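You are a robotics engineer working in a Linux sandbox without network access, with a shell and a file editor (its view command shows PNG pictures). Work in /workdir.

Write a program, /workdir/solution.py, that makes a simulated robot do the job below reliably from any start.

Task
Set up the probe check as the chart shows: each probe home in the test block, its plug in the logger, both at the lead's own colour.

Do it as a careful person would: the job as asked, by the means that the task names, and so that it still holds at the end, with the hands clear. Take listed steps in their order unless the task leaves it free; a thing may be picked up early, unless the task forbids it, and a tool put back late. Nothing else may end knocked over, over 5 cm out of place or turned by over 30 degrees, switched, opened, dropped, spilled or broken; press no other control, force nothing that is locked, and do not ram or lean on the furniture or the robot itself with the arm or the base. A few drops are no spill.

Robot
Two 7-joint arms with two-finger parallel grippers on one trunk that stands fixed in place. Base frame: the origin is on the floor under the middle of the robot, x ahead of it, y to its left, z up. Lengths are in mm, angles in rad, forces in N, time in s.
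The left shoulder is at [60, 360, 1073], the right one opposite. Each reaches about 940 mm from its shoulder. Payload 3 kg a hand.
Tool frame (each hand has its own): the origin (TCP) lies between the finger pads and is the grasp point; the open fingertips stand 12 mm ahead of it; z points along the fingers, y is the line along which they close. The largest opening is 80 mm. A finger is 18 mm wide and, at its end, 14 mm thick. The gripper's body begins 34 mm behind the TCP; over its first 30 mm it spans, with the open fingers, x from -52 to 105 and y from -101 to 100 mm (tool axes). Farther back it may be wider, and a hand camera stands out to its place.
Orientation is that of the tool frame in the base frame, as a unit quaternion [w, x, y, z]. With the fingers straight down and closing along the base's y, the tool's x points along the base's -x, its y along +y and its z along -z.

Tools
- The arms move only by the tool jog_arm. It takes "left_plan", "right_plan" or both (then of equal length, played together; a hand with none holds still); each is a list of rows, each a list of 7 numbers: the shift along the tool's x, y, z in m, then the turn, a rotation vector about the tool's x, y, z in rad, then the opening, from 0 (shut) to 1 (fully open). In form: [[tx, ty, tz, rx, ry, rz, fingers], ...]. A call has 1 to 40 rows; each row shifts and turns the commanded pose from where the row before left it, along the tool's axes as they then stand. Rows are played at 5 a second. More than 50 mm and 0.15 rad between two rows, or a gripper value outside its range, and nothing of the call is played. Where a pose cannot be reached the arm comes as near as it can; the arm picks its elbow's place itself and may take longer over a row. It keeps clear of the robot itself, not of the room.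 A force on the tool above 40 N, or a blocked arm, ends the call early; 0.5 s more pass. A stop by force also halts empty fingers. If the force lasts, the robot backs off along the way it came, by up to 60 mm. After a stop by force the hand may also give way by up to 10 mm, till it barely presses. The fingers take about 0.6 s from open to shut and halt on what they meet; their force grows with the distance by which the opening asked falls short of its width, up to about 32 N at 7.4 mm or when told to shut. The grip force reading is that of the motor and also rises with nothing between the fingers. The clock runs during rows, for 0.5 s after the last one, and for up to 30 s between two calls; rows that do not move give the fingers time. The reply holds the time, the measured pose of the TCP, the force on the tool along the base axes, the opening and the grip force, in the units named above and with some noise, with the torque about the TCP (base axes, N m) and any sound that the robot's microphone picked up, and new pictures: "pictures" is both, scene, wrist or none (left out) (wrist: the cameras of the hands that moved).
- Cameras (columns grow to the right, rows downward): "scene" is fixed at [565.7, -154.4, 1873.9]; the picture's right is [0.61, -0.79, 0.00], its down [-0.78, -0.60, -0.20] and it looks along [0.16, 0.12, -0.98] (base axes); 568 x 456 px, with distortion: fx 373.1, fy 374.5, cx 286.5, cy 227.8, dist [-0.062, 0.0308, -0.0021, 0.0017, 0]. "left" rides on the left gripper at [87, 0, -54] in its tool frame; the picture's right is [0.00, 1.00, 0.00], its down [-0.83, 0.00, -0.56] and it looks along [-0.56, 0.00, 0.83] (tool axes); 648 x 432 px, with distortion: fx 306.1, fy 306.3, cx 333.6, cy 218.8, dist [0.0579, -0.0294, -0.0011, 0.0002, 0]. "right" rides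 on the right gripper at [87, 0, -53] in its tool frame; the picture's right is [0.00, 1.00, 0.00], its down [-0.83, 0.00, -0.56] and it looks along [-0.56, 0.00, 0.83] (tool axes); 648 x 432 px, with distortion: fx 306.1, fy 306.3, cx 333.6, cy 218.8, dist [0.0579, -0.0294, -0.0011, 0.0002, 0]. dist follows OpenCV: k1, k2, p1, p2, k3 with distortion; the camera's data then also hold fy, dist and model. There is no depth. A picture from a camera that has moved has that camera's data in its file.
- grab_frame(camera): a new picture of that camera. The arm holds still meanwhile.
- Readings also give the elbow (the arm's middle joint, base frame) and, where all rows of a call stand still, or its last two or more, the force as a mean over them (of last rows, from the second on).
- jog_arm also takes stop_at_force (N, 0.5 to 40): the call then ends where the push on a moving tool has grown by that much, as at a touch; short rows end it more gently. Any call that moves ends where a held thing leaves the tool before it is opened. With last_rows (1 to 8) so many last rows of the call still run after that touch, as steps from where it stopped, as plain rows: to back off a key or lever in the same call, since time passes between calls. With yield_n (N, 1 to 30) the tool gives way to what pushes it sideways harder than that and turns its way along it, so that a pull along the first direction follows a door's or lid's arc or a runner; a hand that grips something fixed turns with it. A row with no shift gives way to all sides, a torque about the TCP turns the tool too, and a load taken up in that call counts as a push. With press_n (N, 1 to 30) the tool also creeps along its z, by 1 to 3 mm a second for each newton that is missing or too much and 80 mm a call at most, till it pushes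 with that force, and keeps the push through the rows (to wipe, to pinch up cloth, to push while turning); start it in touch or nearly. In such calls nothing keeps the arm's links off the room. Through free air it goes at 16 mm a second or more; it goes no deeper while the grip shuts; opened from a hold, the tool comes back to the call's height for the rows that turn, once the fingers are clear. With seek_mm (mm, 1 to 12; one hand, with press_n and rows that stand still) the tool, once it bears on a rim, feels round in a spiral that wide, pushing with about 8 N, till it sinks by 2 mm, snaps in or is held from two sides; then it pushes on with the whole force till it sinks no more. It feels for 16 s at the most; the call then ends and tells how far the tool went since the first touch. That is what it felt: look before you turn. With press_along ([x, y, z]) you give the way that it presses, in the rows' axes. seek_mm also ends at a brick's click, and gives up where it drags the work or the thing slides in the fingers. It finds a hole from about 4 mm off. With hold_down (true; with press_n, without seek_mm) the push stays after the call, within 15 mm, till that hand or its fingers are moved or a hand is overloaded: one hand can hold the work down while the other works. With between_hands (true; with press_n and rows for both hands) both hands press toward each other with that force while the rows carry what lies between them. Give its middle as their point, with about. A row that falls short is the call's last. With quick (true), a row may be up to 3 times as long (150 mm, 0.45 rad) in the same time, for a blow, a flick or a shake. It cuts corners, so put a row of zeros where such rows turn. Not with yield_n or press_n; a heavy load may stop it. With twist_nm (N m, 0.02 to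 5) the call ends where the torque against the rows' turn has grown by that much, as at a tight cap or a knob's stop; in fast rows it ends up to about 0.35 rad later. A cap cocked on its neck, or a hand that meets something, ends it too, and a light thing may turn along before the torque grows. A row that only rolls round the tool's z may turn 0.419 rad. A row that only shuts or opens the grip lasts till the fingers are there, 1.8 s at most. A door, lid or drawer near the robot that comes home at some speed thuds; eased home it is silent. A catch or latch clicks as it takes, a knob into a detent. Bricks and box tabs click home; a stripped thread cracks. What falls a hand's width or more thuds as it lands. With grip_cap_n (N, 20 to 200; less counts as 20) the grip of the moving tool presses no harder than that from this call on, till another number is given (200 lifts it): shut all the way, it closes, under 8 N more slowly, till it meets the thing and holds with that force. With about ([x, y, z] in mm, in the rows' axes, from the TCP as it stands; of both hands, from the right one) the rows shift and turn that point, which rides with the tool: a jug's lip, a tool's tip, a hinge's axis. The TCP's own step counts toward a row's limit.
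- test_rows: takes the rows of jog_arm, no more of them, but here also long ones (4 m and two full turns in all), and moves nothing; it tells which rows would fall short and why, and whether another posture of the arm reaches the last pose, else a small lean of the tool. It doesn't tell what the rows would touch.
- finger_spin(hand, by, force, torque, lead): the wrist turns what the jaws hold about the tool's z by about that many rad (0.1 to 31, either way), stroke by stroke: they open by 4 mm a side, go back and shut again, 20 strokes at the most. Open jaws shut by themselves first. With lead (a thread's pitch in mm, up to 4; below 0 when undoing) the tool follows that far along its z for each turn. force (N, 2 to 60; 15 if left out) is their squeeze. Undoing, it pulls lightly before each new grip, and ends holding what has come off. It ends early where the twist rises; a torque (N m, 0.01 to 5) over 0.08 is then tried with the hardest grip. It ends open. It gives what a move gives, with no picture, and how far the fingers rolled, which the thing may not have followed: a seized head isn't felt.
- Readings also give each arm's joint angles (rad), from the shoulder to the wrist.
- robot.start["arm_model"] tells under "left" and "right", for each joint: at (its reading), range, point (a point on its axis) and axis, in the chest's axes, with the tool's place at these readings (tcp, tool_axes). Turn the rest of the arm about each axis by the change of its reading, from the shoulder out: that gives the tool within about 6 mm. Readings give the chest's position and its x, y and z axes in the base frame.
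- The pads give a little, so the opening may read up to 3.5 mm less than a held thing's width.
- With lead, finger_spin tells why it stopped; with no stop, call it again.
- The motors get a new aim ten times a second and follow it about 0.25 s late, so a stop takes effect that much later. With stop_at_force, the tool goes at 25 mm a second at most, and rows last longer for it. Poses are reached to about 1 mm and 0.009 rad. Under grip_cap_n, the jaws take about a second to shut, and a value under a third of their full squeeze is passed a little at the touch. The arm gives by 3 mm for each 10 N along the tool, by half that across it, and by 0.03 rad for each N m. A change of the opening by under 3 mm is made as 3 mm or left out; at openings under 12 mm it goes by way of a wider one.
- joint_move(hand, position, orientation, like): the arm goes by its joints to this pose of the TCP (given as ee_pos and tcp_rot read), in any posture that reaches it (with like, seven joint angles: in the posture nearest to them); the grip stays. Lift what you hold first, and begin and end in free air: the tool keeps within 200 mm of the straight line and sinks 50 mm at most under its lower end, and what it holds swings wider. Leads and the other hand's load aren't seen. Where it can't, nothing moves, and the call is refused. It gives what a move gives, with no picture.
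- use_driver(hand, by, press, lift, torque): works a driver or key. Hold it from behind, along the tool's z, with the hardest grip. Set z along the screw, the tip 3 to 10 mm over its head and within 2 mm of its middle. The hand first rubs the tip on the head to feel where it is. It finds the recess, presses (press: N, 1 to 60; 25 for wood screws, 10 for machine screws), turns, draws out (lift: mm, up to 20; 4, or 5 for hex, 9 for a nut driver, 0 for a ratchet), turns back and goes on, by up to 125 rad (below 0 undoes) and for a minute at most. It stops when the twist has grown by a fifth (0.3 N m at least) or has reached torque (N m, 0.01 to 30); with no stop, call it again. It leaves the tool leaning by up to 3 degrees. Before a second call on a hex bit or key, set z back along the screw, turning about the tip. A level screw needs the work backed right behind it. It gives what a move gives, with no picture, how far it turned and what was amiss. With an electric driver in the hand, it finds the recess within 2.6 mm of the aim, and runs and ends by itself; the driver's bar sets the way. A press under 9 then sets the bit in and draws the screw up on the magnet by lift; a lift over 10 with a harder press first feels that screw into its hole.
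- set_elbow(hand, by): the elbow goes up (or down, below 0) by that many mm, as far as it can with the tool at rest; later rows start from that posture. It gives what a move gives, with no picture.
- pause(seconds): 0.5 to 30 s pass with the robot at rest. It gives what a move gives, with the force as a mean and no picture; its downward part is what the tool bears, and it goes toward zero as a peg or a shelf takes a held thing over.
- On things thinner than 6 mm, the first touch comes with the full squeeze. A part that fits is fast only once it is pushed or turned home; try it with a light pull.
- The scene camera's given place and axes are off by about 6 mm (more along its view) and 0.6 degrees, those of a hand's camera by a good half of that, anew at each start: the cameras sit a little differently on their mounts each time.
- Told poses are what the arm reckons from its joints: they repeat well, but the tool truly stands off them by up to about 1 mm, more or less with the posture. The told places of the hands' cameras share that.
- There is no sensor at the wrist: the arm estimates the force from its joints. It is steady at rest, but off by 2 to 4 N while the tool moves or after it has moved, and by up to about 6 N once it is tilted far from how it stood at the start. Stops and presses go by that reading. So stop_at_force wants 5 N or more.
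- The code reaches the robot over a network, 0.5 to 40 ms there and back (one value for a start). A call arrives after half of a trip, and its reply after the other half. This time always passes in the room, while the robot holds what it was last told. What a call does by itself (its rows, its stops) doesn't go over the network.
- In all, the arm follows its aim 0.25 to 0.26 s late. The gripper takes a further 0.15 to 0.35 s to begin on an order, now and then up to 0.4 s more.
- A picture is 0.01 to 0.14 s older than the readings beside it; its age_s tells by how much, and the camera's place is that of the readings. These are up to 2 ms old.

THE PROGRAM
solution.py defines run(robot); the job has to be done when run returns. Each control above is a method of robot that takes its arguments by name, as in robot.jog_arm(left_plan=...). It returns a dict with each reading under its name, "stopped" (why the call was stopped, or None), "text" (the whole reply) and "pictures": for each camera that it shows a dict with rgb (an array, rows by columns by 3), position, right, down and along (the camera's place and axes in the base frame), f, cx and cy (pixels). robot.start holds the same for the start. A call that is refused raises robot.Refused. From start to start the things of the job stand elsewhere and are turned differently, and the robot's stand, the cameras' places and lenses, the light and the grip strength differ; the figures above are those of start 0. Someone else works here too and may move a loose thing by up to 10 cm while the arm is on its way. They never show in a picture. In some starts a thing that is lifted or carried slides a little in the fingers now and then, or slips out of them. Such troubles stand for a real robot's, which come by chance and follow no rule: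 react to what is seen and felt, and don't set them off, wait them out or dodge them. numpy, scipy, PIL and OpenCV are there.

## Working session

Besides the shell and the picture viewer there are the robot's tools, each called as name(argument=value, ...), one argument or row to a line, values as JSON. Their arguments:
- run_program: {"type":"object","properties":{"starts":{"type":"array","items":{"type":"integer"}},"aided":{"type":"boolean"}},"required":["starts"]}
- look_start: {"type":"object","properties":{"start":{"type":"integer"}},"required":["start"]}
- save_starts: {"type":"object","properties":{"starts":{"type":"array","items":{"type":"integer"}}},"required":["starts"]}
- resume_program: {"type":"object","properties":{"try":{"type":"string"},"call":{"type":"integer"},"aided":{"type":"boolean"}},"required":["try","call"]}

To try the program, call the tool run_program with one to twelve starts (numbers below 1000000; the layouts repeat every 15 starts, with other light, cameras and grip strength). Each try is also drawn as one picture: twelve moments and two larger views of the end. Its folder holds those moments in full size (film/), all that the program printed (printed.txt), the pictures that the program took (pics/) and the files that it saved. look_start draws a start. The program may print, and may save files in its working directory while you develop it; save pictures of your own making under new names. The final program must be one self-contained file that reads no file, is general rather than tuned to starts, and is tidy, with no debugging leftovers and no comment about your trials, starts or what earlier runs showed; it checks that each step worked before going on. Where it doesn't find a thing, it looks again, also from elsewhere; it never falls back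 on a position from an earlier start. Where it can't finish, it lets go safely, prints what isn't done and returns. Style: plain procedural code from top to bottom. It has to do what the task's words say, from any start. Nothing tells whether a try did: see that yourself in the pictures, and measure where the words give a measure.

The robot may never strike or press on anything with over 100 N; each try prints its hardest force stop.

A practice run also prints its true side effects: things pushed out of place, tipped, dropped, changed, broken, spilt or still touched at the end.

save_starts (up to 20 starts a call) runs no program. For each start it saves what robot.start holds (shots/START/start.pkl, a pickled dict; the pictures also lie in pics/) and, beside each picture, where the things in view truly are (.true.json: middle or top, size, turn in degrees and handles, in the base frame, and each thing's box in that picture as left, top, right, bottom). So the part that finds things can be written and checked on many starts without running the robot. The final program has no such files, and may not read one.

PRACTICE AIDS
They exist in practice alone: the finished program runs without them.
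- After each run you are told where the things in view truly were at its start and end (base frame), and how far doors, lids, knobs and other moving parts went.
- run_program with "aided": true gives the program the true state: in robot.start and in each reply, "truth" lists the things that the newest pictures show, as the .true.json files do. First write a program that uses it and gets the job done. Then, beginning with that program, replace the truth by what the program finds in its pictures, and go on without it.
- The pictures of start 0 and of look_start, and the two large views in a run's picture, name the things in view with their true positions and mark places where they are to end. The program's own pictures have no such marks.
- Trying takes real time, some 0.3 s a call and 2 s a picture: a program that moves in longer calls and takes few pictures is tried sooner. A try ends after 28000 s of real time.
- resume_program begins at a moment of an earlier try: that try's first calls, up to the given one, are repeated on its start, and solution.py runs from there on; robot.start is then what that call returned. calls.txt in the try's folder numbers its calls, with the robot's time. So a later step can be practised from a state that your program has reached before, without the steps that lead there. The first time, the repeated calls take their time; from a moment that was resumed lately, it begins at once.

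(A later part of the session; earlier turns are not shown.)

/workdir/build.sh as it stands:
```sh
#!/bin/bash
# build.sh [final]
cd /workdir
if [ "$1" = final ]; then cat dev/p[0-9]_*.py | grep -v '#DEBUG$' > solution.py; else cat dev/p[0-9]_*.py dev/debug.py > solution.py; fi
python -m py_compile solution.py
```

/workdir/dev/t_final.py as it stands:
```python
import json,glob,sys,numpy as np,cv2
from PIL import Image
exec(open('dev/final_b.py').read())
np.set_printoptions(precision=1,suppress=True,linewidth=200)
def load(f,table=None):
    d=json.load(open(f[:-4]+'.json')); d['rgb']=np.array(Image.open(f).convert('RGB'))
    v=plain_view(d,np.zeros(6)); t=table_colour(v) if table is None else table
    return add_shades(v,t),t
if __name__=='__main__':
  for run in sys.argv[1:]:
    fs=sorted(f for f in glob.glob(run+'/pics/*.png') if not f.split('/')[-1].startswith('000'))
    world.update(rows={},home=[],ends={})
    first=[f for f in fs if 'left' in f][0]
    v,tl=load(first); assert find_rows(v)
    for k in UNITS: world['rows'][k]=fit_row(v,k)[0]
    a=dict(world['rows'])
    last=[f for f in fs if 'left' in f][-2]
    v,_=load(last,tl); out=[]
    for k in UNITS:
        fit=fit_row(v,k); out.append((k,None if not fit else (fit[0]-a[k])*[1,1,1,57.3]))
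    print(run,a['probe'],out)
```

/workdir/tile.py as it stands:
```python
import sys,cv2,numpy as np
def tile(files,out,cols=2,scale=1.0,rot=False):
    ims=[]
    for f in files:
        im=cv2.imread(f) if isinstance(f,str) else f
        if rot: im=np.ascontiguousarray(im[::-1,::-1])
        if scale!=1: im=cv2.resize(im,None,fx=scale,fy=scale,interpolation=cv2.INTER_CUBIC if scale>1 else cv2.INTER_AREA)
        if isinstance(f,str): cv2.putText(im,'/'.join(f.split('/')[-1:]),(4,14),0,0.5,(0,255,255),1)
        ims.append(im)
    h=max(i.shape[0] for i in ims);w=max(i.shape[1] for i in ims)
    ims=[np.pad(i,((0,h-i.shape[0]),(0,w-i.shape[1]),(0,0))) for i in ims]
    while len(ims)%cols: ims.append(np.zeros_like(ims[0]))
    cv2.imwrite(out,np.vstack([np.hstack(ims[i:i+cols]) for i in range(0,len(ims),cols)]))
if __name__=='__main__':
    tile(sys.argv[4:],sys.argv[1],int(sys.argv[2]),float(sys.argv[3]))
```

View /workdir/runs/035_start125/film.png

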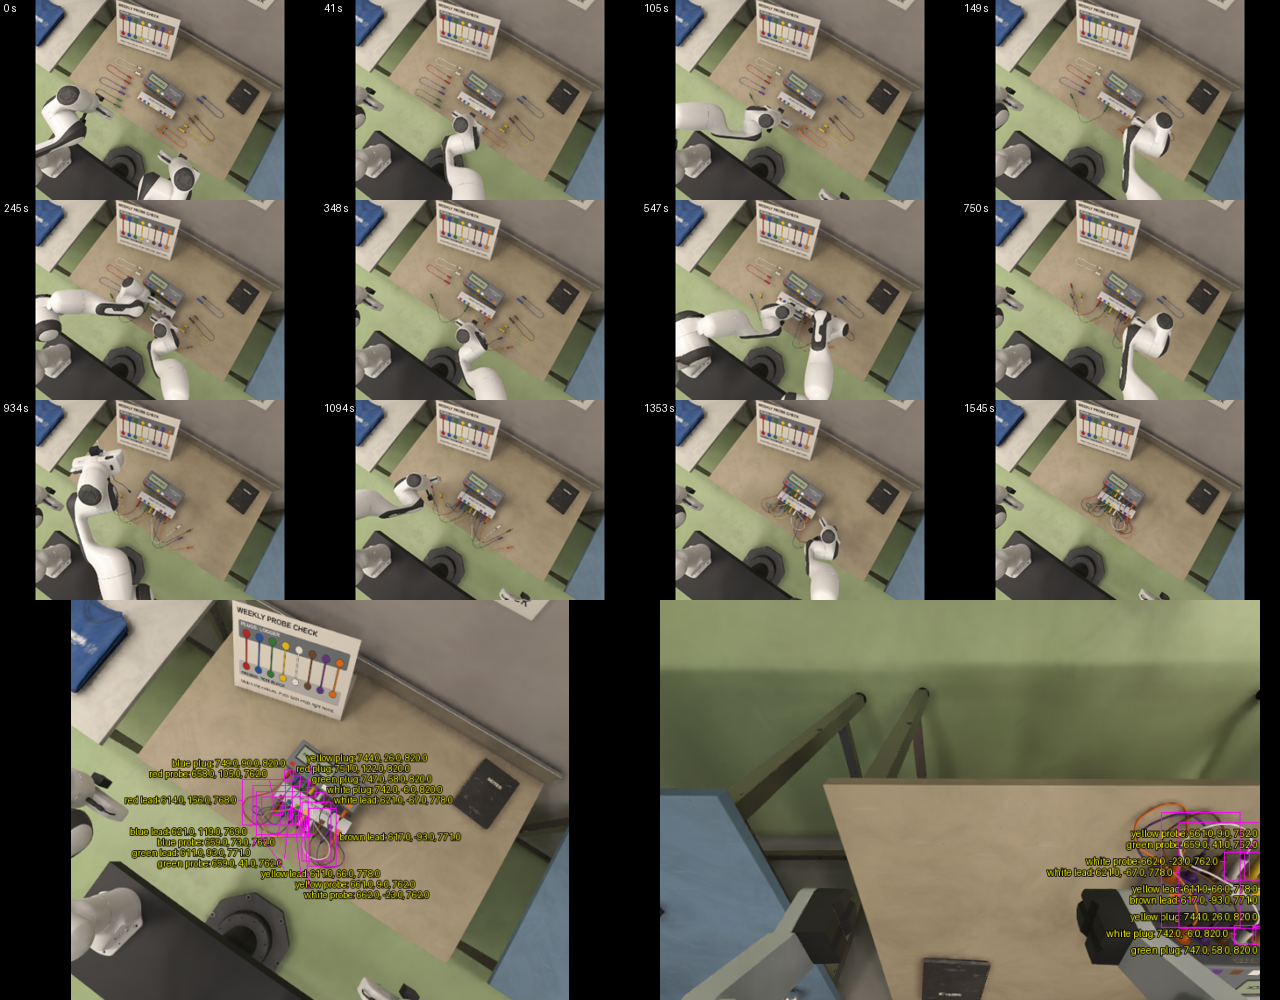

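```bash
cd /workdir && ./build.sh final && cp solution.py dev/final_c.py && mkdir -p dev/old12 && cp dev/p[0-9]_*.py dev/old12/ && diff dev/final_b.py solution.py; md5sum solution.py; awk 'length>130' solution.py; grep -nE 'DEBUG|note\(|tag\(|truth|pickle|open\(' solution.py; python -m pyflakes solution.py 2>&1 | head
```

```text
1053,1054c1053,1055
<     legs = [(22, 0, [([*position[:2], TABLE + 130], angles), ([min(position[0], 760), position[1], TABLE + 220], angles),
<                      hanging(hand, start, 400), hanging(hand, start, 500)]),
---
>     raised, hoisted = [min(position[0], 760), position[1], TABLE + 220], hanging(hand, start, 400)
>     legs = [(22, 0, [([*position[:2], TABLE + 130], angles), (raised, angles), (raised, [hoisted[1][0], *angles[1:]]),
>                      hoisted, hanging(hand, start, 500)]),
1093c1094
<     """Lays the held end where it can be taken for seating. Returns its pose, or None if it is lost."""
---
>     """Lays the held end where it can be taken for seating, not twice on one spot. Returns its pose, or None if it is lost."""
1094a1096,1099
>     away = np.linalg.norm(PLAN - origin[:3], axis=2)
>     if world["put"] == (kind, colour):
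>         cost += 20 * ramp(away, 50, 30)
>     world["put"] = (kind, colour)
1097c1102
<         cost = np.linalg.norm(PLAN - origin[:3], axis=2) / 2
---
>         cost = away / 2
1534c1539
<                  wall=np.full(750, 1100.0), clutter=np.ones(PLAN.shape[:2]))
---
>                  put=None, wall=np.full(750, 1100.0), clutter=np.ones(PLAN.shape[:2]))
cd66225f6650cdd26d128afcb5d3f7b1  solution.py
python3.13: No module named pyflakes
```

run_program(
  starts=[128,129,132,140,145,146,148,149,150,136,138,141],
)

```text
start 128: the program ran to its end; ended at 1482 s after 595 calls; force stops 0; side effects: none; picture: runs/036_start128/film.png
truly, at the start (base frame, mm): red lead middle [744.0, 351.0, 743.0]; red probe middle [719.0, 220.0, 747.0], turned -3.0 degrees; red plug middle [758.0, 239.0, 746.0], turned -3.0 degrees; blue lead middle [844.0, -341.0, 743.0]; blue probe middle [843.0, -208.0, 747.0], turned 172.0 degrees; blue plug middle [878.0, -233.0, 746.0], turned -8.0 degrees; green lead middle [616.0, 230.0, 743.0]; green probe middle [573.0, 120.0, 747.0], turned 148.0 degrees; green plug middle [619.0, 114.0, 746.0], turned -32.0 degrees; yellow lead middle [642.0, -316.0, 743.0]; yellow probe middle [640.0, -183.0, 747.0], turned 173.0 degrees; yellow plug middle [675.0, -208.0, 746.0], turned -7.0 degrees; white lead middle [819.0, 362.0, 743.0]; white probe middle [855.0, 233.0, 747.0], turned -155.0 degrees; white plug middle [885.0, 270.0, 746.0], turned 25.0 degrees; brown lead middle [712.0, -388.0, 743.0]
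truly, at the end (base frame, mm): red lead middle [618.0, 144.0, 767.0]; red probe middle [674.0, 94.0, 762.0], turned 92.0 degrees; red plug middle [755.0, 124.0, 820.0], turned 93.0 degrees; blue lead middle [641.0, 133.0, 764.0]; blue probe middle [674.0, 62.0, 762.0], turned 91.0 degrees; blue plug middle [755.0, 92.0, 820.0], turned 91.0 degrees; green lead middle [614.0, 71.0, 770.0]; green probe middle [675.0, 30.0, 762.0], turned -90.0 degrees; green plug middle [756.0, 60.0, 820.0], turned 96.0 degrees; yellow lead middle [627.0, 64.0, 770.0]; yellow probe middle [676.0, -2.0, 762.0], turned 91.0 degrees; yellow plug middle [756.0, 28.0, 820.0], turned 92.0 degrees; white lead middle [652.0, -80.0, 778.0]; white probe middle [676.0, -34.0, 762.0], turned 91.0 degrees; white plug middle [757.0, -4.0, 820.0], turned 90.0 degrees; brown lead middle [638.0, -100.0, 773.0]
All probes and plugs are home.

start 129: the program ran to its end; ended at 1508 s after 609 calls; force stops 1, the hardest at 40 N; side effects: none; picture: runs/036_start129/film.png
truly, at the start (base frame, mm): red lead middle [753.0, 358.0, 743.0]; red probe middle [727.0, 227.0, 747.0], turned -2.0 degrees; red plug middle [765.0, 245.0, 746.0], turned -178.0 degrees; blue lead middle [901.0, -375.0, 743.0]; blue probe middle [859.0, -248.0, 747.0], turned -170.0 degrees; blue plug middle [900.0, -262.0, 746.0], turned 10.0 degrees; green lead middle [571.0, 303.0, 743.0]; green probe middle [553.0, 171.0, 747.0], turned -179.0 degrees; green plug middle [595.0, 192.0, 746.0], turned 1.0 degrees; yellow lead middle [673.0, -354.0, 743.0]; yellow probe middle [650.0, -223.0, 747.0], turned -178.0 degrees; yellow plug middle [689.0, -242.0, 746.0], turned 2.0 degrees; white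 lead middle [780.0, 359.0, 745.0]; white probe middle [837.0, 229.0, 747.0], turned 27.0 degrees; white plug middle [847.0, 284.0, 746.0], turned 21.0 degrees; brown lead middle [746.0, -368.0, 743.0]
truly, at the end (base frame, mm): red lead middle [613.0, 170.0, 767.0]; red probe middle [651.0, 128.0, 762.0], turned 90.0 degrees; red plug middle [747.0, 124.0, 820.0], turned -97.0 degrees; blue lead middle [618.0, 134.0, 772.0]; blue probe middle [650.0, 96.0, 762.0], turned -91.0 degrees; blue plug middle [747.0, 92.0, 820.0], turned -66.0 degrees; green lead middle [611.0, 109.0, 773.0]; green probe middle [650.0, 64.0, 762.0], turned -92.0 degrees; green plug middle [746.0, 60.0, 820.0], turned 89.0 degrees; yellow lead middle [612.0, 84.0, 781.0]; yellow probe middle [649.0, 32.0, 762.0], turned 89.0 degrees; yellow plug middle [745.0, 28.0, 820.0], turned 89.0 degrees; white lead middle [615.0, -56.0, 783.0]; white probe middle [648.0, 0.0, 762.0], turned -91.0 degrees; white plug middle [744.0, -4.0, 820.0], turned 88.0 degrees; brown lead middle [606.0, -77.0, 773.0]
All probes and plugs are home.

start 132: the program ran to its end; ended at 1641 s after 702 calls; force stops 1, the hardest at 40 N; side effects: none; picture: runs/036_start132/film.png
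truly, at the start (base frame, mm): red lead middle [706.0, 295.0, 743.0]; red probe middle [729.0, 164.0, 747.0], turned 16.0 degrees; red plug middle [759.0, 195.0, 746.0], turned 18.0 degrees; blue lead middle [829.0, -405.0, 743.0]; blue probe middle [888.0, -286.0, 747.0], turned 147.0 degrees; blue plug middle [908.0, -324.0, 746.0], turned -35.0 degrees; green lead middle [552.0, 361.0, 743.0]; green probe middle [584.0, 231.0, 747.0], turned -157.0 degrees; green plug middle [615.0, 266.0, 746.0], turned 23.0 degrees; yellow lead middle [640.0, -409.0, 743.0]; yellow probe middle [653.0, -276.0, 747.0], turned 166.0 degrees; yellow plug middle [686.0, -305.0, 746.0], turned -14.0 degrees; white lead middle [832.0, 328.0, 743.0]; white probe middle [844.0, 195.0, 747.0], turned -166.0 degrees; white plug middle [880.0, 225.0, 746.0], turned 14.0 degrees; brown lead middle [750.0, -459.0, 743.0]
truly, at the end (base frame, mm): red lead middle [642.0, 87.0, 783.0]; red probe middle [672.0, 66.0, 762.0], turned 90.0 degrees; red plug middle [753.0, 62.0, 820.0], turned 90.0 degrees; blue lead middle [650.0, 91.0, 770.0]; blue probe middle [671.0, 34.0, 762.0], turned 89.0 degrees; blue plug middle [753.0, 30.0, 820.0], turned -95.0 degrees; green lead middle [629.0, 51.0, 772.0]; green probe middle [670.0, 2.0, 762.0], turned -93.0 degrees; green plug middle [753.0, -2.0, 820.0], turned -93.0 degrees; yellow lead middle [628.0, 24.0, 775.0]; yellow probe middle [669.0, -30.0, 762.0], turned 89.0 degrees; yellow plug middle [753.0, -34.0, 820.0], turned 90.0 degrees; white lead middle [628.0, -116.0, 773.0]; white probe middle [668.0, -62.0, 762.0], turned 88.0 degrees; white plug middle [754.0, -66.0, 820.0], turned 87.0 degrees; brown lead middle [620.0, -139.0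, 770.0]
All probes and plugs are home.

start 140: the program ran to its end; ended at 1414 s after 587 calls; force stops 1, the hardest at 40 N; side effects: none; picture: runs/036_start140/film.png
truly, at the start (base frame, mm): red lead middle [742.0, 376.0, 743.0]; red probe middle [723.0, 244.0, 747.0], turned 0.0 degrees; red plug middle [762.0, 264.0, 746.0], turned 0.0 degrees; blue lead middle [890.0, -356.0, 743.0]; blue probe middle [890.0, -223.0, 747.0], turned 172.0 degrees; blue plug middle [925.0, -249.0, 746.0], turned -8.0 degrees; green lead middle [558.0, 340.0, 743.0]; green probe middle [547.0, 207.0, 747.0], turned -176.0 degrees; green plug middle [587.0, 230.0, 746.0], turned 4.0 degrees; yellow lead middle [669.0, -357.0, 743.0]; yellow probe middle [650.0, -225.0, 747.0], turned -180.0 degrees; yellow plug middle [688.0, -245.0, 746.0], turned 0.0 degrees; white lead middle [827.0, 351.0, 743.0]; white probe middle [819.0, 218.0, 747.0], turned -174.0 degrees; white plug middle [859.0, 243.0, 746.0], turned 6.0 degrees; brown lead middle [730.0, -377.0, 743.0]
truly, at the end (base frame, mm): red lead middle [613.0, 155.0, 768.0]; red probe middle [656.0, 105.0, 762.0], turned 93.0 degrees; red plug middle [751.0, 122.0, 820.0], turned -98.0 degrees; blue lead middle [628.0, 121.0, 769.0]; blue probe middle [658.0, 73.0, 762.0], turned -88.0 degrees; blue plug middle [749.0, 90.0, 820.0], turned 85.0 degrees; green lead middle [611.0, 92.0, 770.0]; green probe middle [660.0, 41.0, 762.0], turned -89.0 degrees; green plug middle [746.0, 58.0, 820.0], turned 87.0 degrees; yellow lead middle [613.0, 69.0, 778.0]; yellow probe middle [661.0, 9.0, 762.0], turned 92.0 degrees; yellow plug middle [744.0, 26.0, 820.0], turned 87.0 degrees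; white lead middle [636.0, -75.0, 779.0]; white probe middle [662.0, -23.0, 762.0], turned 92.0 degrees; white plug middle [742.0, -6.0, 820.0], turned 84.0 degrees; brown lead middle [615.0, -93.0, 773.0]
All probes and plugs are home.

start 145: the program ran to its end; ended at 1437 s after 594 calls; force stops 0; side effects: none; picture: runs/036_start145/film.png
truly, at the start (base frame, mm): red lead middle [755.0, 314.0, 744.0]; red probe middle [719.0, 185.0, 747.0], turned 170.0 degrees; red plug middle [759.0, 202.0, 746.0], turned 179.0 degrees; blue lead middle [887.0, -389.0, 743.0]; blue probe middle [883.0, -256.0, 747.0], turned 174.0 degrees; blue plug middle [919.0, -281.0, 746.0], turned -6.0 degrees; green lead middle [571.0, 260.0, 743.0]; green probe middle [542.0, 129.0, 747.0], turned 176.0 degrees; green plug middle [585.0, 147.0, 746.0], turned -4.0 degrees; yellow lead middle [651.0, -363.0, 743.0]; yellow probe middle [637.0, -230.0, 747.0], turned 178.0 degrees; yellow plug middle [674.0, -252.0, 746.0], turned -2.0 degrees; white lead middle [794.0, 298.0, 743.0]; white probe middle [819.0, 164.0, 747.0], turned -160.0 degrees; white plug middle [850.0, 202.0, 746.0], turned 14.0 degrees; brown lead middle [771.0, -441.0, 743.0]
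truly, at the end (base frame, mm): red lead middle [613.0, 105.0, 777.0]; red probe middle [668.0, 61.0, 762.0], turned -91.0 degrees; red plug middle [747.0, 66.0, 820.0], turned 90.0 degrees; blue lead middle [631.0, 89.0, 768.0]; blue probe middle [667.0, 30.0, 762.0], turned 90.0 degrees; blue plug middle [744.0, 34.0, 820.0], turned 89.0 degrees; green lead middle [608.0, 40.0, 776.0]; green probe middle [668.0, -3.0, 762.0], turned -91.0 degrees; green plug middle [743.0, 3.0, 820.0], turned 92.0 degrees; yellow lead middle [614.0, 16.0, 774.0]; yellow probe middle [668.0, -34.0, 762.0], turned 91.0 degrees; yellow plug middle [742.0, -30.0, 820.0], turned 88.0 degrees; white lead middle [622.0, -118.0, 780.0]; white probe middle [669.0, -66.0, 762.0], turned 90.0 degrees; white plug middle [741.0, -62.0, 820.0], turned 87.0 degrees; brown lead middle [612.0, -140.0, 774.0]
All probes and plugs are home.

start 146: the program ran to its end; ended at 1425 s after 586 calls; force stops 2, the hardest at 40 N; side effects: none; picture: runs/036_start146/film.png
truly, at the start (base frame, mm): red lead middle [746.0, 342.0, 743.0]; red probe middle [722.0, 211.0, 747.0], turned -2.0 degrees; red plug middle [761.0, 230.0, 746.0], turned -3.0 degrees; blue lead middle [837.0, -395.0, 743.0]; blue probe middle [813.0, -264.0, 747.0], turned -177.0 degrees; blue plug middle [852.0, -283.0, 746.0], turned 3.0 degrees; green lead middle [590.0, 240.0, 743.0]; green probe middle [568.0, 109.0, 747.0], turned 177.0 degrees; green plug middle [612.0, 127.0, 746.0], turned -3.0 degrees; yellow lead middle [612.0, -243.0, 743.0]; yellow probe middle [606.0, -108.0, 747.0], turned 162.0 degrees; yellow plug middle [636.0, -140.0, 746.0], turned -18.0 degrees; white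 lead middle [821.0, 379.0, 743.0]; white probe middle [796.0, 248.0, 747.0], turned 178.0 degrees; white plug middle [839.0, 267.0, 746.0], turned -2.0 degrees; brown lead middle [756.0, -369.0, 743.0]
truly, at the end (base frame, mm): red lead middle [609.0, 140.0, 768.0]; red probe middle [663.0, 104.0, 762.0], turned 92.0 degrees; red plug middle [746.0, 116.0, 820.0], turned 94.0 degrees; blue lead middle [626.0, 129.0, 769.0]; blue probe middle [664.0, 72.0, 762.0], turned 91.0 degrees; blue plug middle [747.0, 84.0, 820.0], turned 93.0 degrees; green lead middle [608.0, 84.0, 775.0]; green probe middle [663.0, 40.0, 762.0], turned -90.0 degrees; green plug middle [748.0, 52.0, 820.0], turned 93.0 degrees; yellow lead middle [615.0, 58.0, 771.0]; yellow probe middle [664.0, 8.0, 762.0], turned 90.0 degrees; yellow plug middle [749.0, 20.0, 820.0], turned 92.0 degrees; white lead middle [637.0, -79.0, 780.0]; white probe middle [665.0, -24.0, 762.0], turned 91.0 degrees; white plug middle [750.0, -12.0, 820.0], turned 91.0 degrees; brown lead middle [621.0, -98.0, 773.0]
All probes and plugs are home.

start 148: the program ran to its end; ended at 1455 s after 603 calls; force stops 1, the hardest at 40 N; side effects: none; picture: runs/036_start148/film.png
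truly, at the start (base frame, mm): red lead middle [765.0, 270.0, 743.0]; red probe middle [727.0, 142.0, 747.0], turned -9.0 degrees; red plug middle [768.0, 156.0, 746.0], turned -9.0 degrees; blue lead middle [832.0, -492.0, 743.0]; blue probe middle [821.0, -359.0, 747.0], turned 177.0 degrees; blue plug middle [858.0, -382.0, 746.0], turned -3.0 degrees; green lead middle [573.0, 137.0, 743.0]; green probe middle [572.0, 4.0, 747.0], turned -171.0 degrees; green plug middle [610.0, 30.0, 746.0], turned 9.0 degrees; yellow lead middle [643.0, -507.0, 743.0]; yellow probe middle [645.0, -373.0, 747.0], turned 171.0 degrees; yellow plug middle [679.0, -399.0, 746.0], turned -9.0 degrees; white lead middle [840.0, 291.0, 743.0]; white probe middle [813.0, 160.0, 747.0], turned 177.0 degrees; white plug middle [856.0, 178.0, 746.0], turned -3.0 degrees; brown lead middle [721.0, -462.0, 743.0]
truly, at the end (base frame, mm): red lead middle [619.0, 51.0, 768.0]; red probe middle [657.0, 3.0, 762.0], turned 88.0 degrees; red plug middle [754.0, 5.0, 820.0], turned -101.0 degrees; blue lead middle [632.0, 29.0, 767.0]; blue probe middle [654.0, -29.0, 762.0], turned 87.0 degrees; blue plug middle [752.0, -27.0, 820.0], turned 88.0 degrees; green lead middle [616.0, -12.0, 771.0]; green probe middle [653.0, -61.0, 762.0], turned -94.0 degrees; green plug middle [750.0, -59.0, 820.0], turned 89.0 degrees; yellow lead middle [628.0, -30.0, 776.0]; yellow probe middle [651.0, -93.0, 762.0], turned 87.0 degrees; yellow plug middle [749.0, -91.0, 820.0], turned 88.0 degrees; white lead middle [620.0, -176.0, 779.0]; white probe middle [650.0, -125.0, 762.0], turned 87.0 degrees; white plug middle [748.0, -123.0, 820.0], turned 87.0 degrees; brown lead middle [609.0, -198.0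, 772.0]
All probes and plugs are home.

start 149: the program ran to its end; ended at 1526 s after 606 calls; force stops 0; side effects: none; picture: runs/036_start149/film.png
truly, at the start (base frame, mm): red lead middle [745.0, 395.0, 743.0]; red probe middle [718.0, 265.0, 747.0], turned -3.0 degrees; red plug middle [758.0, 283.0, 746.0], turned -4.0 degrees; blue lead middle [880.0, -293.0, 743.0]; blue probe middle [865.0, -161.0, 747.0], turned 178.0 degrees; blue plug middle [903.0, -183.0, 746.0], turned -2.0 degrees; green lead middle [576.0, 434.0, 743.0]; green probe middle [542.0, 305.0, 747.0], turned 174.0 degrees; green plug middle [586.0, 321.0, 746.0], turned -6.0 degrees; yellow lead middle [636.0, -355.0, 743.0]; yellow probe middle [649.0, -221.0, 747.0], turned 167.0 degrees; yellow plug middle [680.0, -251.0, 746.0], turned -16.0 degrees; white lead middle [858.0, 401.0, 743.0]; white probe middle [840.0, 268.0, 747.0], turned -179.0 degrees; white plug middle [882.0, 290.0, 746.0], turned 1.0 degrees; brown lead middle [735.0, -323.0, 743.0]
truly, at the end (base frame, mm): red lead middle [612.0, 173.0, 765.0]; red probe middle [675.0, 151.0, 762.0], turned 91.0 degrees; red plug middle [752.0, 165.0, 820.0], turned -92.0 degrees; blue lead middle [640.0, 180.0, 764.0]; blue probe middle [673.0, 119.0, 762.0], turned 90.0 degrees; blue plug middle [751.0, 133.0, 820.0], turned 90.0 degrees; green lead middle [629.0, 136.0, 773.0]; green probe middle [674.0, 87.0, 762.0], turned -90.0 degrees; green plug middle [751.0, 101.0, 820.0], turned 89.0 degrees; yellow lead middle [627.0, 110.0, 770.0]; yellow probe middle [674.0, 55.0, 762.0], turned 90.0 degrees; yellow plug middle [751.0, 69.0, 820.0], turned 90.0 degrees; white lead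 middle [640.0, -29.0, 776.0]; white probe middle [673.0, 23.0, 762.0], turned 89.0 degrees; white plug middle [750.0, 37.0, 820.0], turned 87.0 degrees; brown lead middle [624.0, -48.0, 771.0]
All probes and plugs are home.

start 150: the program ran to its end; ended at 1611 s after 641 calls; force stops 0; side effects: none; picture: runs/036_start150/film.png
truly, at the start (base frame, mm): red lead middle [753.0, 319.0, 743.0]; red probe middle [718.0, 191.0, 747.0], turned -7.0 degrees; red plug middle [759.0, 206.0, 746.0], turned -7.0 degrees; blue lead middle [903.0, -279.0, 743.0]; blue probe middle [884.0, -147.0, 747.0], turned -180.0 degrees; blue plug middle [922.0, -167.0, 746.0], turned 0.0 degrees; green lead middle [545.0, 278.0, 743.0]; green probe middle [570.0, 146.0, 747.0], turned -160.0 degrees; green plug middle [603.0, 180.0, 746.0], turned 20.0 degrees; yellow lead middle [681.0, -386.0, 743.0]; yellow probe middle [644.0, -258.0, 747.0], turned -170.0 degrees; yellow plug middle [685.0, -273.0, 746.0], turned -176.0 degrees; white lead middle [848.0, 341.0, 743.0]; white probe middle [881.0, 211.0, 747.0], turned -157.0 degrees; white plug middle [911.0, 247.0, 746.0], turned 23.0 degrees; brown lead middle [738.0, -379.0, 743.0]
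truly, at the end (base frame, mm): red lead middle [598.0, 133.0, 770.0]; red probe middle [654.0, 98.0, 762.0], turned 93.0 degrees; red plug middle [737.0, 106.0, 820.0], turned 98.0 degrees; blue lead middle [614.0, 122.0, 775.0]; blue probe middle [655.0, 66.0, 762.0], turned -88.0 degrees; blue plug middle [738.0, 74.0, 820.0], turned -89.0 degrees; green lead middle [601.0, 74.0, 772.0]; green probe middle [656.0, 34.0, 762.0], turned -89.0 degrees; green plug middle [739.0, 42.0, 820.0], turned 93.0 degrees; yellow lead middle [606.0, 51.0, 772.0]; yellow probe middle [657.0, 2.0, 762.0], turned 92.0 degrees; yellow plug middle [741.0, 10.0, 820.0], turned 92.0 degrees; white lead middle [625.0, -85.0, 778.0]; white probe middle [657.0, -29.0, 762.0], turned 92.0 degrees; white plug middle [742.0, -22.0, 820.0], turned 91.0 degrees; brown lead middle [617.0, -108.0, 771.0]
All probes and plugs are home.

start 136: the program ran to its end; ended at 1453 s after 587 calls; force stops 1, the hardest at 40 N; side effects: none; picture: runs/036_start136/film.png
truly, at the start (base frame, mm): red lead middle [738.0, 347.0, 743.0]; red probe middle [732.0, 214.0, 747.0], turned 5.0 degrees; red plug middle [768.0, 238.0, 746.0], turned 5.0 degrees; blue lead middle [797.0, -369.0, 743.0]; blue probe middle [830.0, -240.0, 747.0], turned 158.0 degrees; blue plug middle [858.0, -273.0, 746.0], turned -22.0 degrees; green lead middle [562.0, 364.0, 743.0]; green probe middle [567.0, 230.0, 747.0], turned -169.0 degrees; green plug middle [604.0, 259.0, 746.0], turned 11.0 degrees; yellow lead middle [664.0, -366.0, 743.0]; yellow probe middle [640.0, -235.0, 747.0], turned -176.0 degrees; yellow plug middle [679.0, -253.0, 746.0], turned 4.0 degrees; white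 lead middle [895.0, 375.0, 743.0]; white probe middle [846.0, 252.0, 747.0], turned 165.0 degrees; white plug middle [893.0, 261.0, 746.0], turned -15.0 degrees; brown lead middle [723.0, -389.0, 743.0]
truly, at the end (base frame, mm): red lead middle [612.0, 145.0, 768.0]; red probe middle [665.0, 112.0, 762.0], turned 91.0 degrees; red plug middle [744.0, 102.0, 820.0], turned 104.0 degrees; blue lead middle [622.0, 125.0, 770.0]; blue probe middle [664.0, 80.0, 762.0], turned 91.0 degrees; blue plug middle [742.0, 70.0, 820.0], turned 91.0 degrees; green lead middle [612.0, 86.0, 774.0]; green probe middle [666.0, 48.0, 762.0], turned -91.0 degrees; green plug middle [743.0, 38.0, 820.0], turned -95.0 degrees; yellow lead middle [619.0, 64.0, 778.0]; yellow probe middle [666.0, 16.0, 762.0], turned 90.0 degrees; yellow plug middle [742.0, 6.0, 820.0], turned 90.0 degrees; white lead middle [618.0, -73.0, 776.0]; white probe middle [665.0, -16.0, 762.0], turned 90.0 degrees; white plug middle [741.0, -26.0, 820.0], turned 87.0 degrees; brown lead middle [610.0, -96.0, 770.0]
All probes and plugs are home.

start 138: the program ran to its end; ended at 1404 s after 574 calls; force stops 1, the hardest at 40 N; side effects: none; picture: runs/036_start138/film.png
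truly, at the start (base frame, mm): red lead middle [753.0, 487.0, 743.0]; red probe middle [720.0, 357.0, 747.0], turned -6.0 degrees; red plug middle [761.0, 373.0, 746.0], turned -6.0 degrees; blue lead middle [902.0, -289.0, 743.0]; blue probe middle [840.0, -171.0, 747.0], turned -160.0 degrees; blue plug middle [883.0, -178.0, 746.0], turned 19.0 degrees; green lead middle [564.0, 408.0, 743.0]; green probe middle [560.0, 275.0, 747.0], turned -172.0 degrees; green plug middle [599.0, 300.0, 746.0], turned 7.0 degrees; yellow lead middle [608.0, -260.0, 743.0]; yellow probe middle [650.0, -133.0, 747.0], turned 154.0 degrees; yellow plug middle [676.0, -168.0, 746.0], turned -26.0 degrees; white lead middle [872.0, 484.0, 743.0]; white probe middle [813.0, 365.0, 747.0], turned 160.0 degrees; white plug middle [860.0, 369.0, 746.0], turned -20.0 degrees; brown lead middle [760.0, -302.0, 743.0]
truly, at the end (base frame, mm): red lead middle [623.0, 254.0, 768.0]; red probe middle [667.0, 202.0, 762.0], turned 90.0 degrees; red plug middle [760.0, 219.0, 820.0], turned -98.0 degrees; blue lead middle [644.0, 225.0, 771.0]; blue probe middle [666.0, 170.0, 762.0], turned 88.0 degrees; blue plug middle [758.0, 187.0, 820.0], turned -88.0 degrees; green lead middle [621.0, 192.0, 771.0]; green probe middle [665.0, 138.0, 762.0], turned -93.0 degrees; green plug middle [757.0, 155.0, 820.0], turned 90.0 degrees; yellow lead middle [624.0, 164.0, 773.0]; yellow probe middle [665.0, 106.0, 762.0], turned 87.0 degrees; yellow plug middle [755.0, 123.0, 820.0], turned -96.0 degrees; white lead middle [640.0, 24.0, 779.0]; white probe middle [664.0, 74.0, 762.0], turned 89.0 degrees; white plug middle [753.0, 91.0, 820.0], turned 86.0 degrees; brown lead middle [621.0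, 6.0, 775.0]
All probes and plugs are home.

start 141: the program ran to its end; ended at 1463 s after 592 calls; force stops 1, the hardest at 40 N; side effects: none; picture: runs/036_start141/film.png
truly, at the start (base frame, mm): red lead middle [738.0, 326.0, 743.0]; red probe middle [722.0, 194.0, 747.0], turned 0.0 degrees; red plug middle [760.0, 215.0, 746.0], turned -180.0 degrees; blue lead middle [809.0, -398.0, 743.0]; blue probe middle [818.0, -265.0, 747.0], turned 169.0 degrees; blue plug middle [853.0, -294.0, 746.0], turned 167.0 degrees; green lead middle [593.0, 251.0, 743.0]; green probe middle [564.0, 121.0, 747.0], turned 177.0 degrees; green plug middle [607.0, 139.0, 746.0], turned -3.0 degrees; yellow lead middle [652.0, -420.0, 743.0]; yellow probe middle [650.0, -287.0, 747.0], turned 173.0 degrees; yellow plug middle [686.0, -312.0, 746.0], turned -7.0 degrees; white lead middle [800.0, 344.0, 743.0]; white probe middle [807.0, 210.0, 747.0], turned -166.0 degrees; white plug middle [843.0, 240.0, 746.0], turned 14.0 degrees; brown lead middle [761.0, -402.0, 743.0]
truly, at the end (base frame, mm): red lead middle [622.0, 93.0, 768.0]; red probe middle [683.0, 49.0, 762.0], turned 90.0 degrees; red plug middle [754.0, 61.0, 820.0], turned -92.0 degrees; blue lead middle [629.0, 59.0, 768.0]; blue probe middle [683.0, 17.0, 762.0], turned -90.0 degrees; blue plug middle [754.0, 29.0, 820.0], turned 80.0 degrees; green lead middle [624.0, 32.0, 770.0]; green probe middle [682.0, -15.0, 762.0], turned -92.0 degrees; green plug middle [755.0, -3.0, 820.0], turned -93.0 degrees; yellow lead middle [628.0, 9.0, 777.0]; yellow probe middle [682.0, -47.0, 762.0], turned 89.0 degrees; yellow plug middle [755.0, -35.0, 820.0], turned 92.0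 degrees; white lead middle [608.0, -75.0, 808.0]; white probe middle [682.0, -79.0, 762.0], turned 89.0 degrees; white plug middle [755.0, -67.0, 820.0], turned -89.0 degrees; brown lead middle [643.0, -103.0, 798.0]
All probes and plugs are home.
```

```bash
cd /workdir && python dev/t_final.py runs/036_* ; for r in runs/036_*; do echo "$r: $(cat $r/printed.txt | tr '\n' '|')"; done
R=""; L=""; for r in runs/036_*; do R="$R $(ls $r/pics/*_right.png | tail -2 | head -1)"; L="$L $(ls $r/pics/*_left.png | tail -2 | head -1)"; done
set -- $R; python tile.py pics/c1.png 2 1.0 ${@:1:6}; python tile.py pics/c2.png 2 1.0 ${@:7:6}
set -- $L; python tile.py pics/c3.png 2 1.0 ${@:1:6}; python tile.py pics/c4.png 2 1.0 ${@:7:6}; echo $R; ls runs/036_start128
```

```text
runs/036_start128 [682.4 -19.1 761.9   0. ] [('probe', array([ 1.2, -0.2,  0.2, -0. ])), ('plug', array([ 0.3, -0.3,  0.1, -0. ]))]
runs/036_start129 [651.9  18.9 762.6  -0. ] [('probe', array([-0.1, -0.5,  1.5,  0. ])), ('plug', array([-1.3, -0.2,  1.1, -0.3]))]
runs/036_start132 [670.4 -43.9 762.1  -0. ] [('probe', array([ 2.9, -0.4,  1. , -1.2])), ('plug', array([ 0.8, -0.4,  0.4, -0.1]))]
runs/036_start136 [671.6  -0.2 762.1   0. ] [('probe', array([ 1.6, -0.3,  1.8,  0.6])), ('plug', array([-0.2,  0.1,  1.2, -0.4]))]
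runs/036_start138 [662.2  91.5 763.   -0. ] [('probe', None), ('plug', None)]
runs/036_start140 [658.2  -8.9 763.2   0. ] [('probe', None), ('plug', None)]
runs/036_start141 [685.9 -65.4 763.3  -0. ] [('probe', array([ 0.8,  1.3,  2.2, -0.2])), ('plug', array([-1.3,  1.4,  1.7,  0.2]))]
runs/036_start145 [665.2 -47.7 760.7  -0. ] [('probe', array([ 5.3, -1. , -1.7,  0.3])), ('plug', array([ 1.2, -1. , -1.1, -0.4]))]
runs/036_start146 [664.6 -11.3 760.5   0. ] [('probe', array([ 4.5, -0.2, -1.1,  0.5])), ('plug', array([ 0.6, -0.2,  0.1, -0.1]))]
runs/036_start148 [ 655.3 -108.5  763.1   -0. ] [('probe', array([ 0. ,  0.7,  1.2, -0.3])), ('plug', array([0. , 0.5, 0.1, 0. ]))]
runs/036_start149 [678.4  38.1 762.2  -0. ] [('probe', array([ 0.4, -0.3,  2.1, -0.2])), ('plug', array([-0.1,  0.6,  1.5, -0.2]))]
runs/036_start150 [662.  -13.3 763.4   0. ] [('probe', array([ 0.8, -0.3,  1.7, -0.1])), ('plug', array([ 0.7, -0.2,  0.5, -0.1]))]
runs/036_start128: All probes and plugs are home.|
runs/036_start129: All probes and plugs are home.|
runs/036_start132: All probes and plugs are home.|
runs/036_start136: All probes and plugs are home.|
runs/036_start138: All probes and plugs are home.|
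runs/036_start140: All probes and plugs are home.|
runs/036_start141: All probes and plugs are home.|
runs/036_start145: All probes and plugs are home.|
runs/036_start146: All probes and plugs are home.|
runs/036_start148: All probes and plugs are home.|
runs/036_start149: All probes and plugs are home.|
runs/036_start150: All probes and plugs are home.|
runs/036_start128/pics/653_right.png runs/036_start129/pics/665_right.png runs/036_start132/pics/762_right.png runs/036_start136/pics/643_right.png runs/036_start138/pics/631_right.png runs/036_start140/pics/645_right.png runs/036_start141/pics/649_right.png runs/036_start145/pics/652_right.png runs/036_start146/pics/641_right.png runs/036_start148/pics/660_right.png runs/036_start149/pics/662_right.png runs/036_start150/pics/701_right.png
calls.txt
film
film.png
pics
printed.txt
solution.py
```

View /workdir/pics/c1.png

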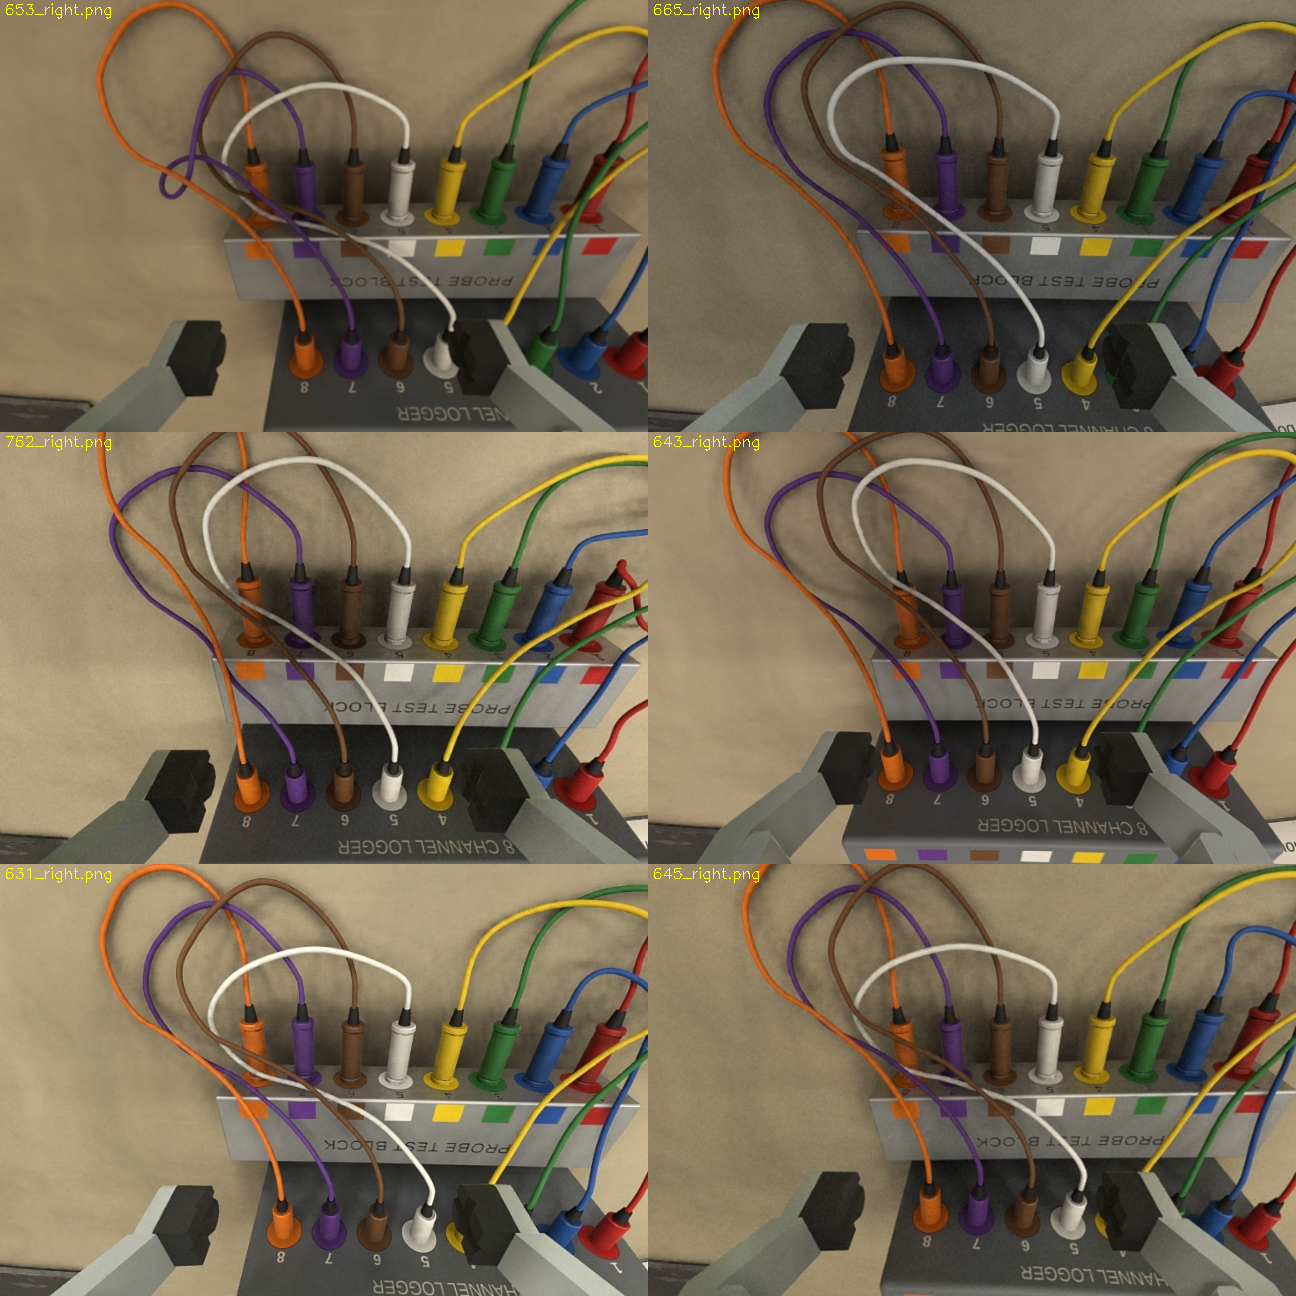

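View /workdir/pics/c2.png

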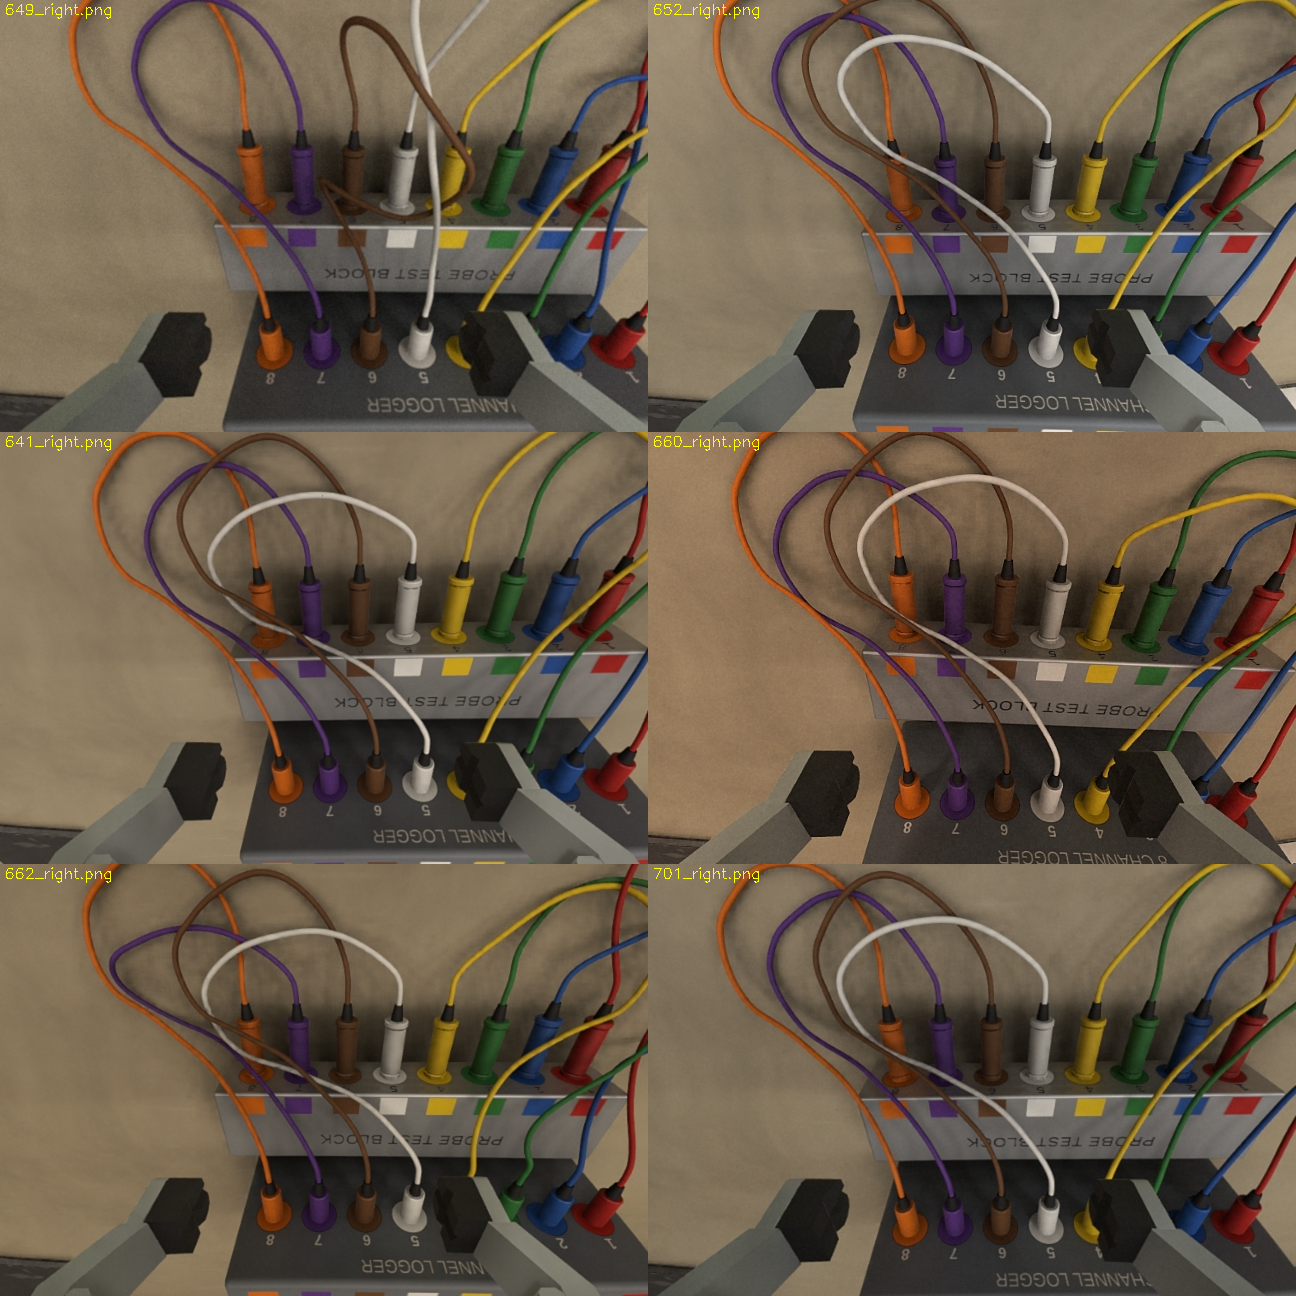

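```bash
cd /workdir && cat dev/t_final.py; for r in runs/036_*; do echo "$r $(wc -l < $r/calls.txt)"; done; head -20 runs/036_start132/calls.txt; grep -n -i -E "stop|thud|force" runs/036_*/calls.txt | cut -c1-200 | head -20
```

```text
import json,glob,sys,numpy as np,cv2
from PIL import Image
exec(open('dev/final_b.py').read())
np.set_printoptions(precision=1,suppress=True,linewidth=200)
def load(f,table=None):
    d=json.load(open(f[:-4]+'.json')); d['rgb']=np.array(Image.open(f).convert('RGB'))
    v=plain_view(d,np.zeros(6)); t=table_colour(v) if table is None else table
    return add_shades(v,t),t
if __name__=='__main__':
  for run in sys.argv[1:]:
    fs=sorted(f for f in glob.glob(run+'/pics/*.png') if not f.split('/')[-1].startswith('000'))
    world.update(rows={},home=[],ends={})
    first=[f for f in fs if 'left' in f][0]
    v,tl=load(first); assert find_rows(v)
    for k in UNITS: world['rows'][k]=fit_row(v,k)[0]
    a=dict(world['rows'])
    last=[f for f in fs if 'left' in f][-2]
    v,_=load(last,tl); out=[]
    for k in UNITS:
        fit=fit_row(v,k); out.append((k,None if not fit else (fit[0]-a[k])*[1,1,1,57.3]))
    print(run,a['probe'],out)
runs/036_start128 595
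runs/036_start129 609
runs/036_start132 702
runs/036_start136 587
runs/036_start138 574
runs/036_start140 587
runs/036_start141 592
runs/036_start145 594
runs/036_start146 586
runs/036_start148 603
runs/036_start149 606
runs/036_start150 641
1 2.0 s jog_arm
2 4.3 s jog_arm
3 10.1 s jog_arm
4 14.0 s jog_arm
5 16.3 s jog_arm
6 18.7 s jog_arm
7 21.5 s jog_arm
8 24.3 s jog_arm
9 27.5 s jog_arm
10 32.0 s jog_arm
11 37.2 s jog_arm
12 40.5 s jog_arm
13 42.5 s jog_arm
14 44.9 s jog_arm
15 47.1 s jog_arm
16 49.9 s jog_arm
17 52.7 s jog_arm
18 55.5 s jog_arm
19 60.8 s jog_arm
20 65.0 s jog_arm
```

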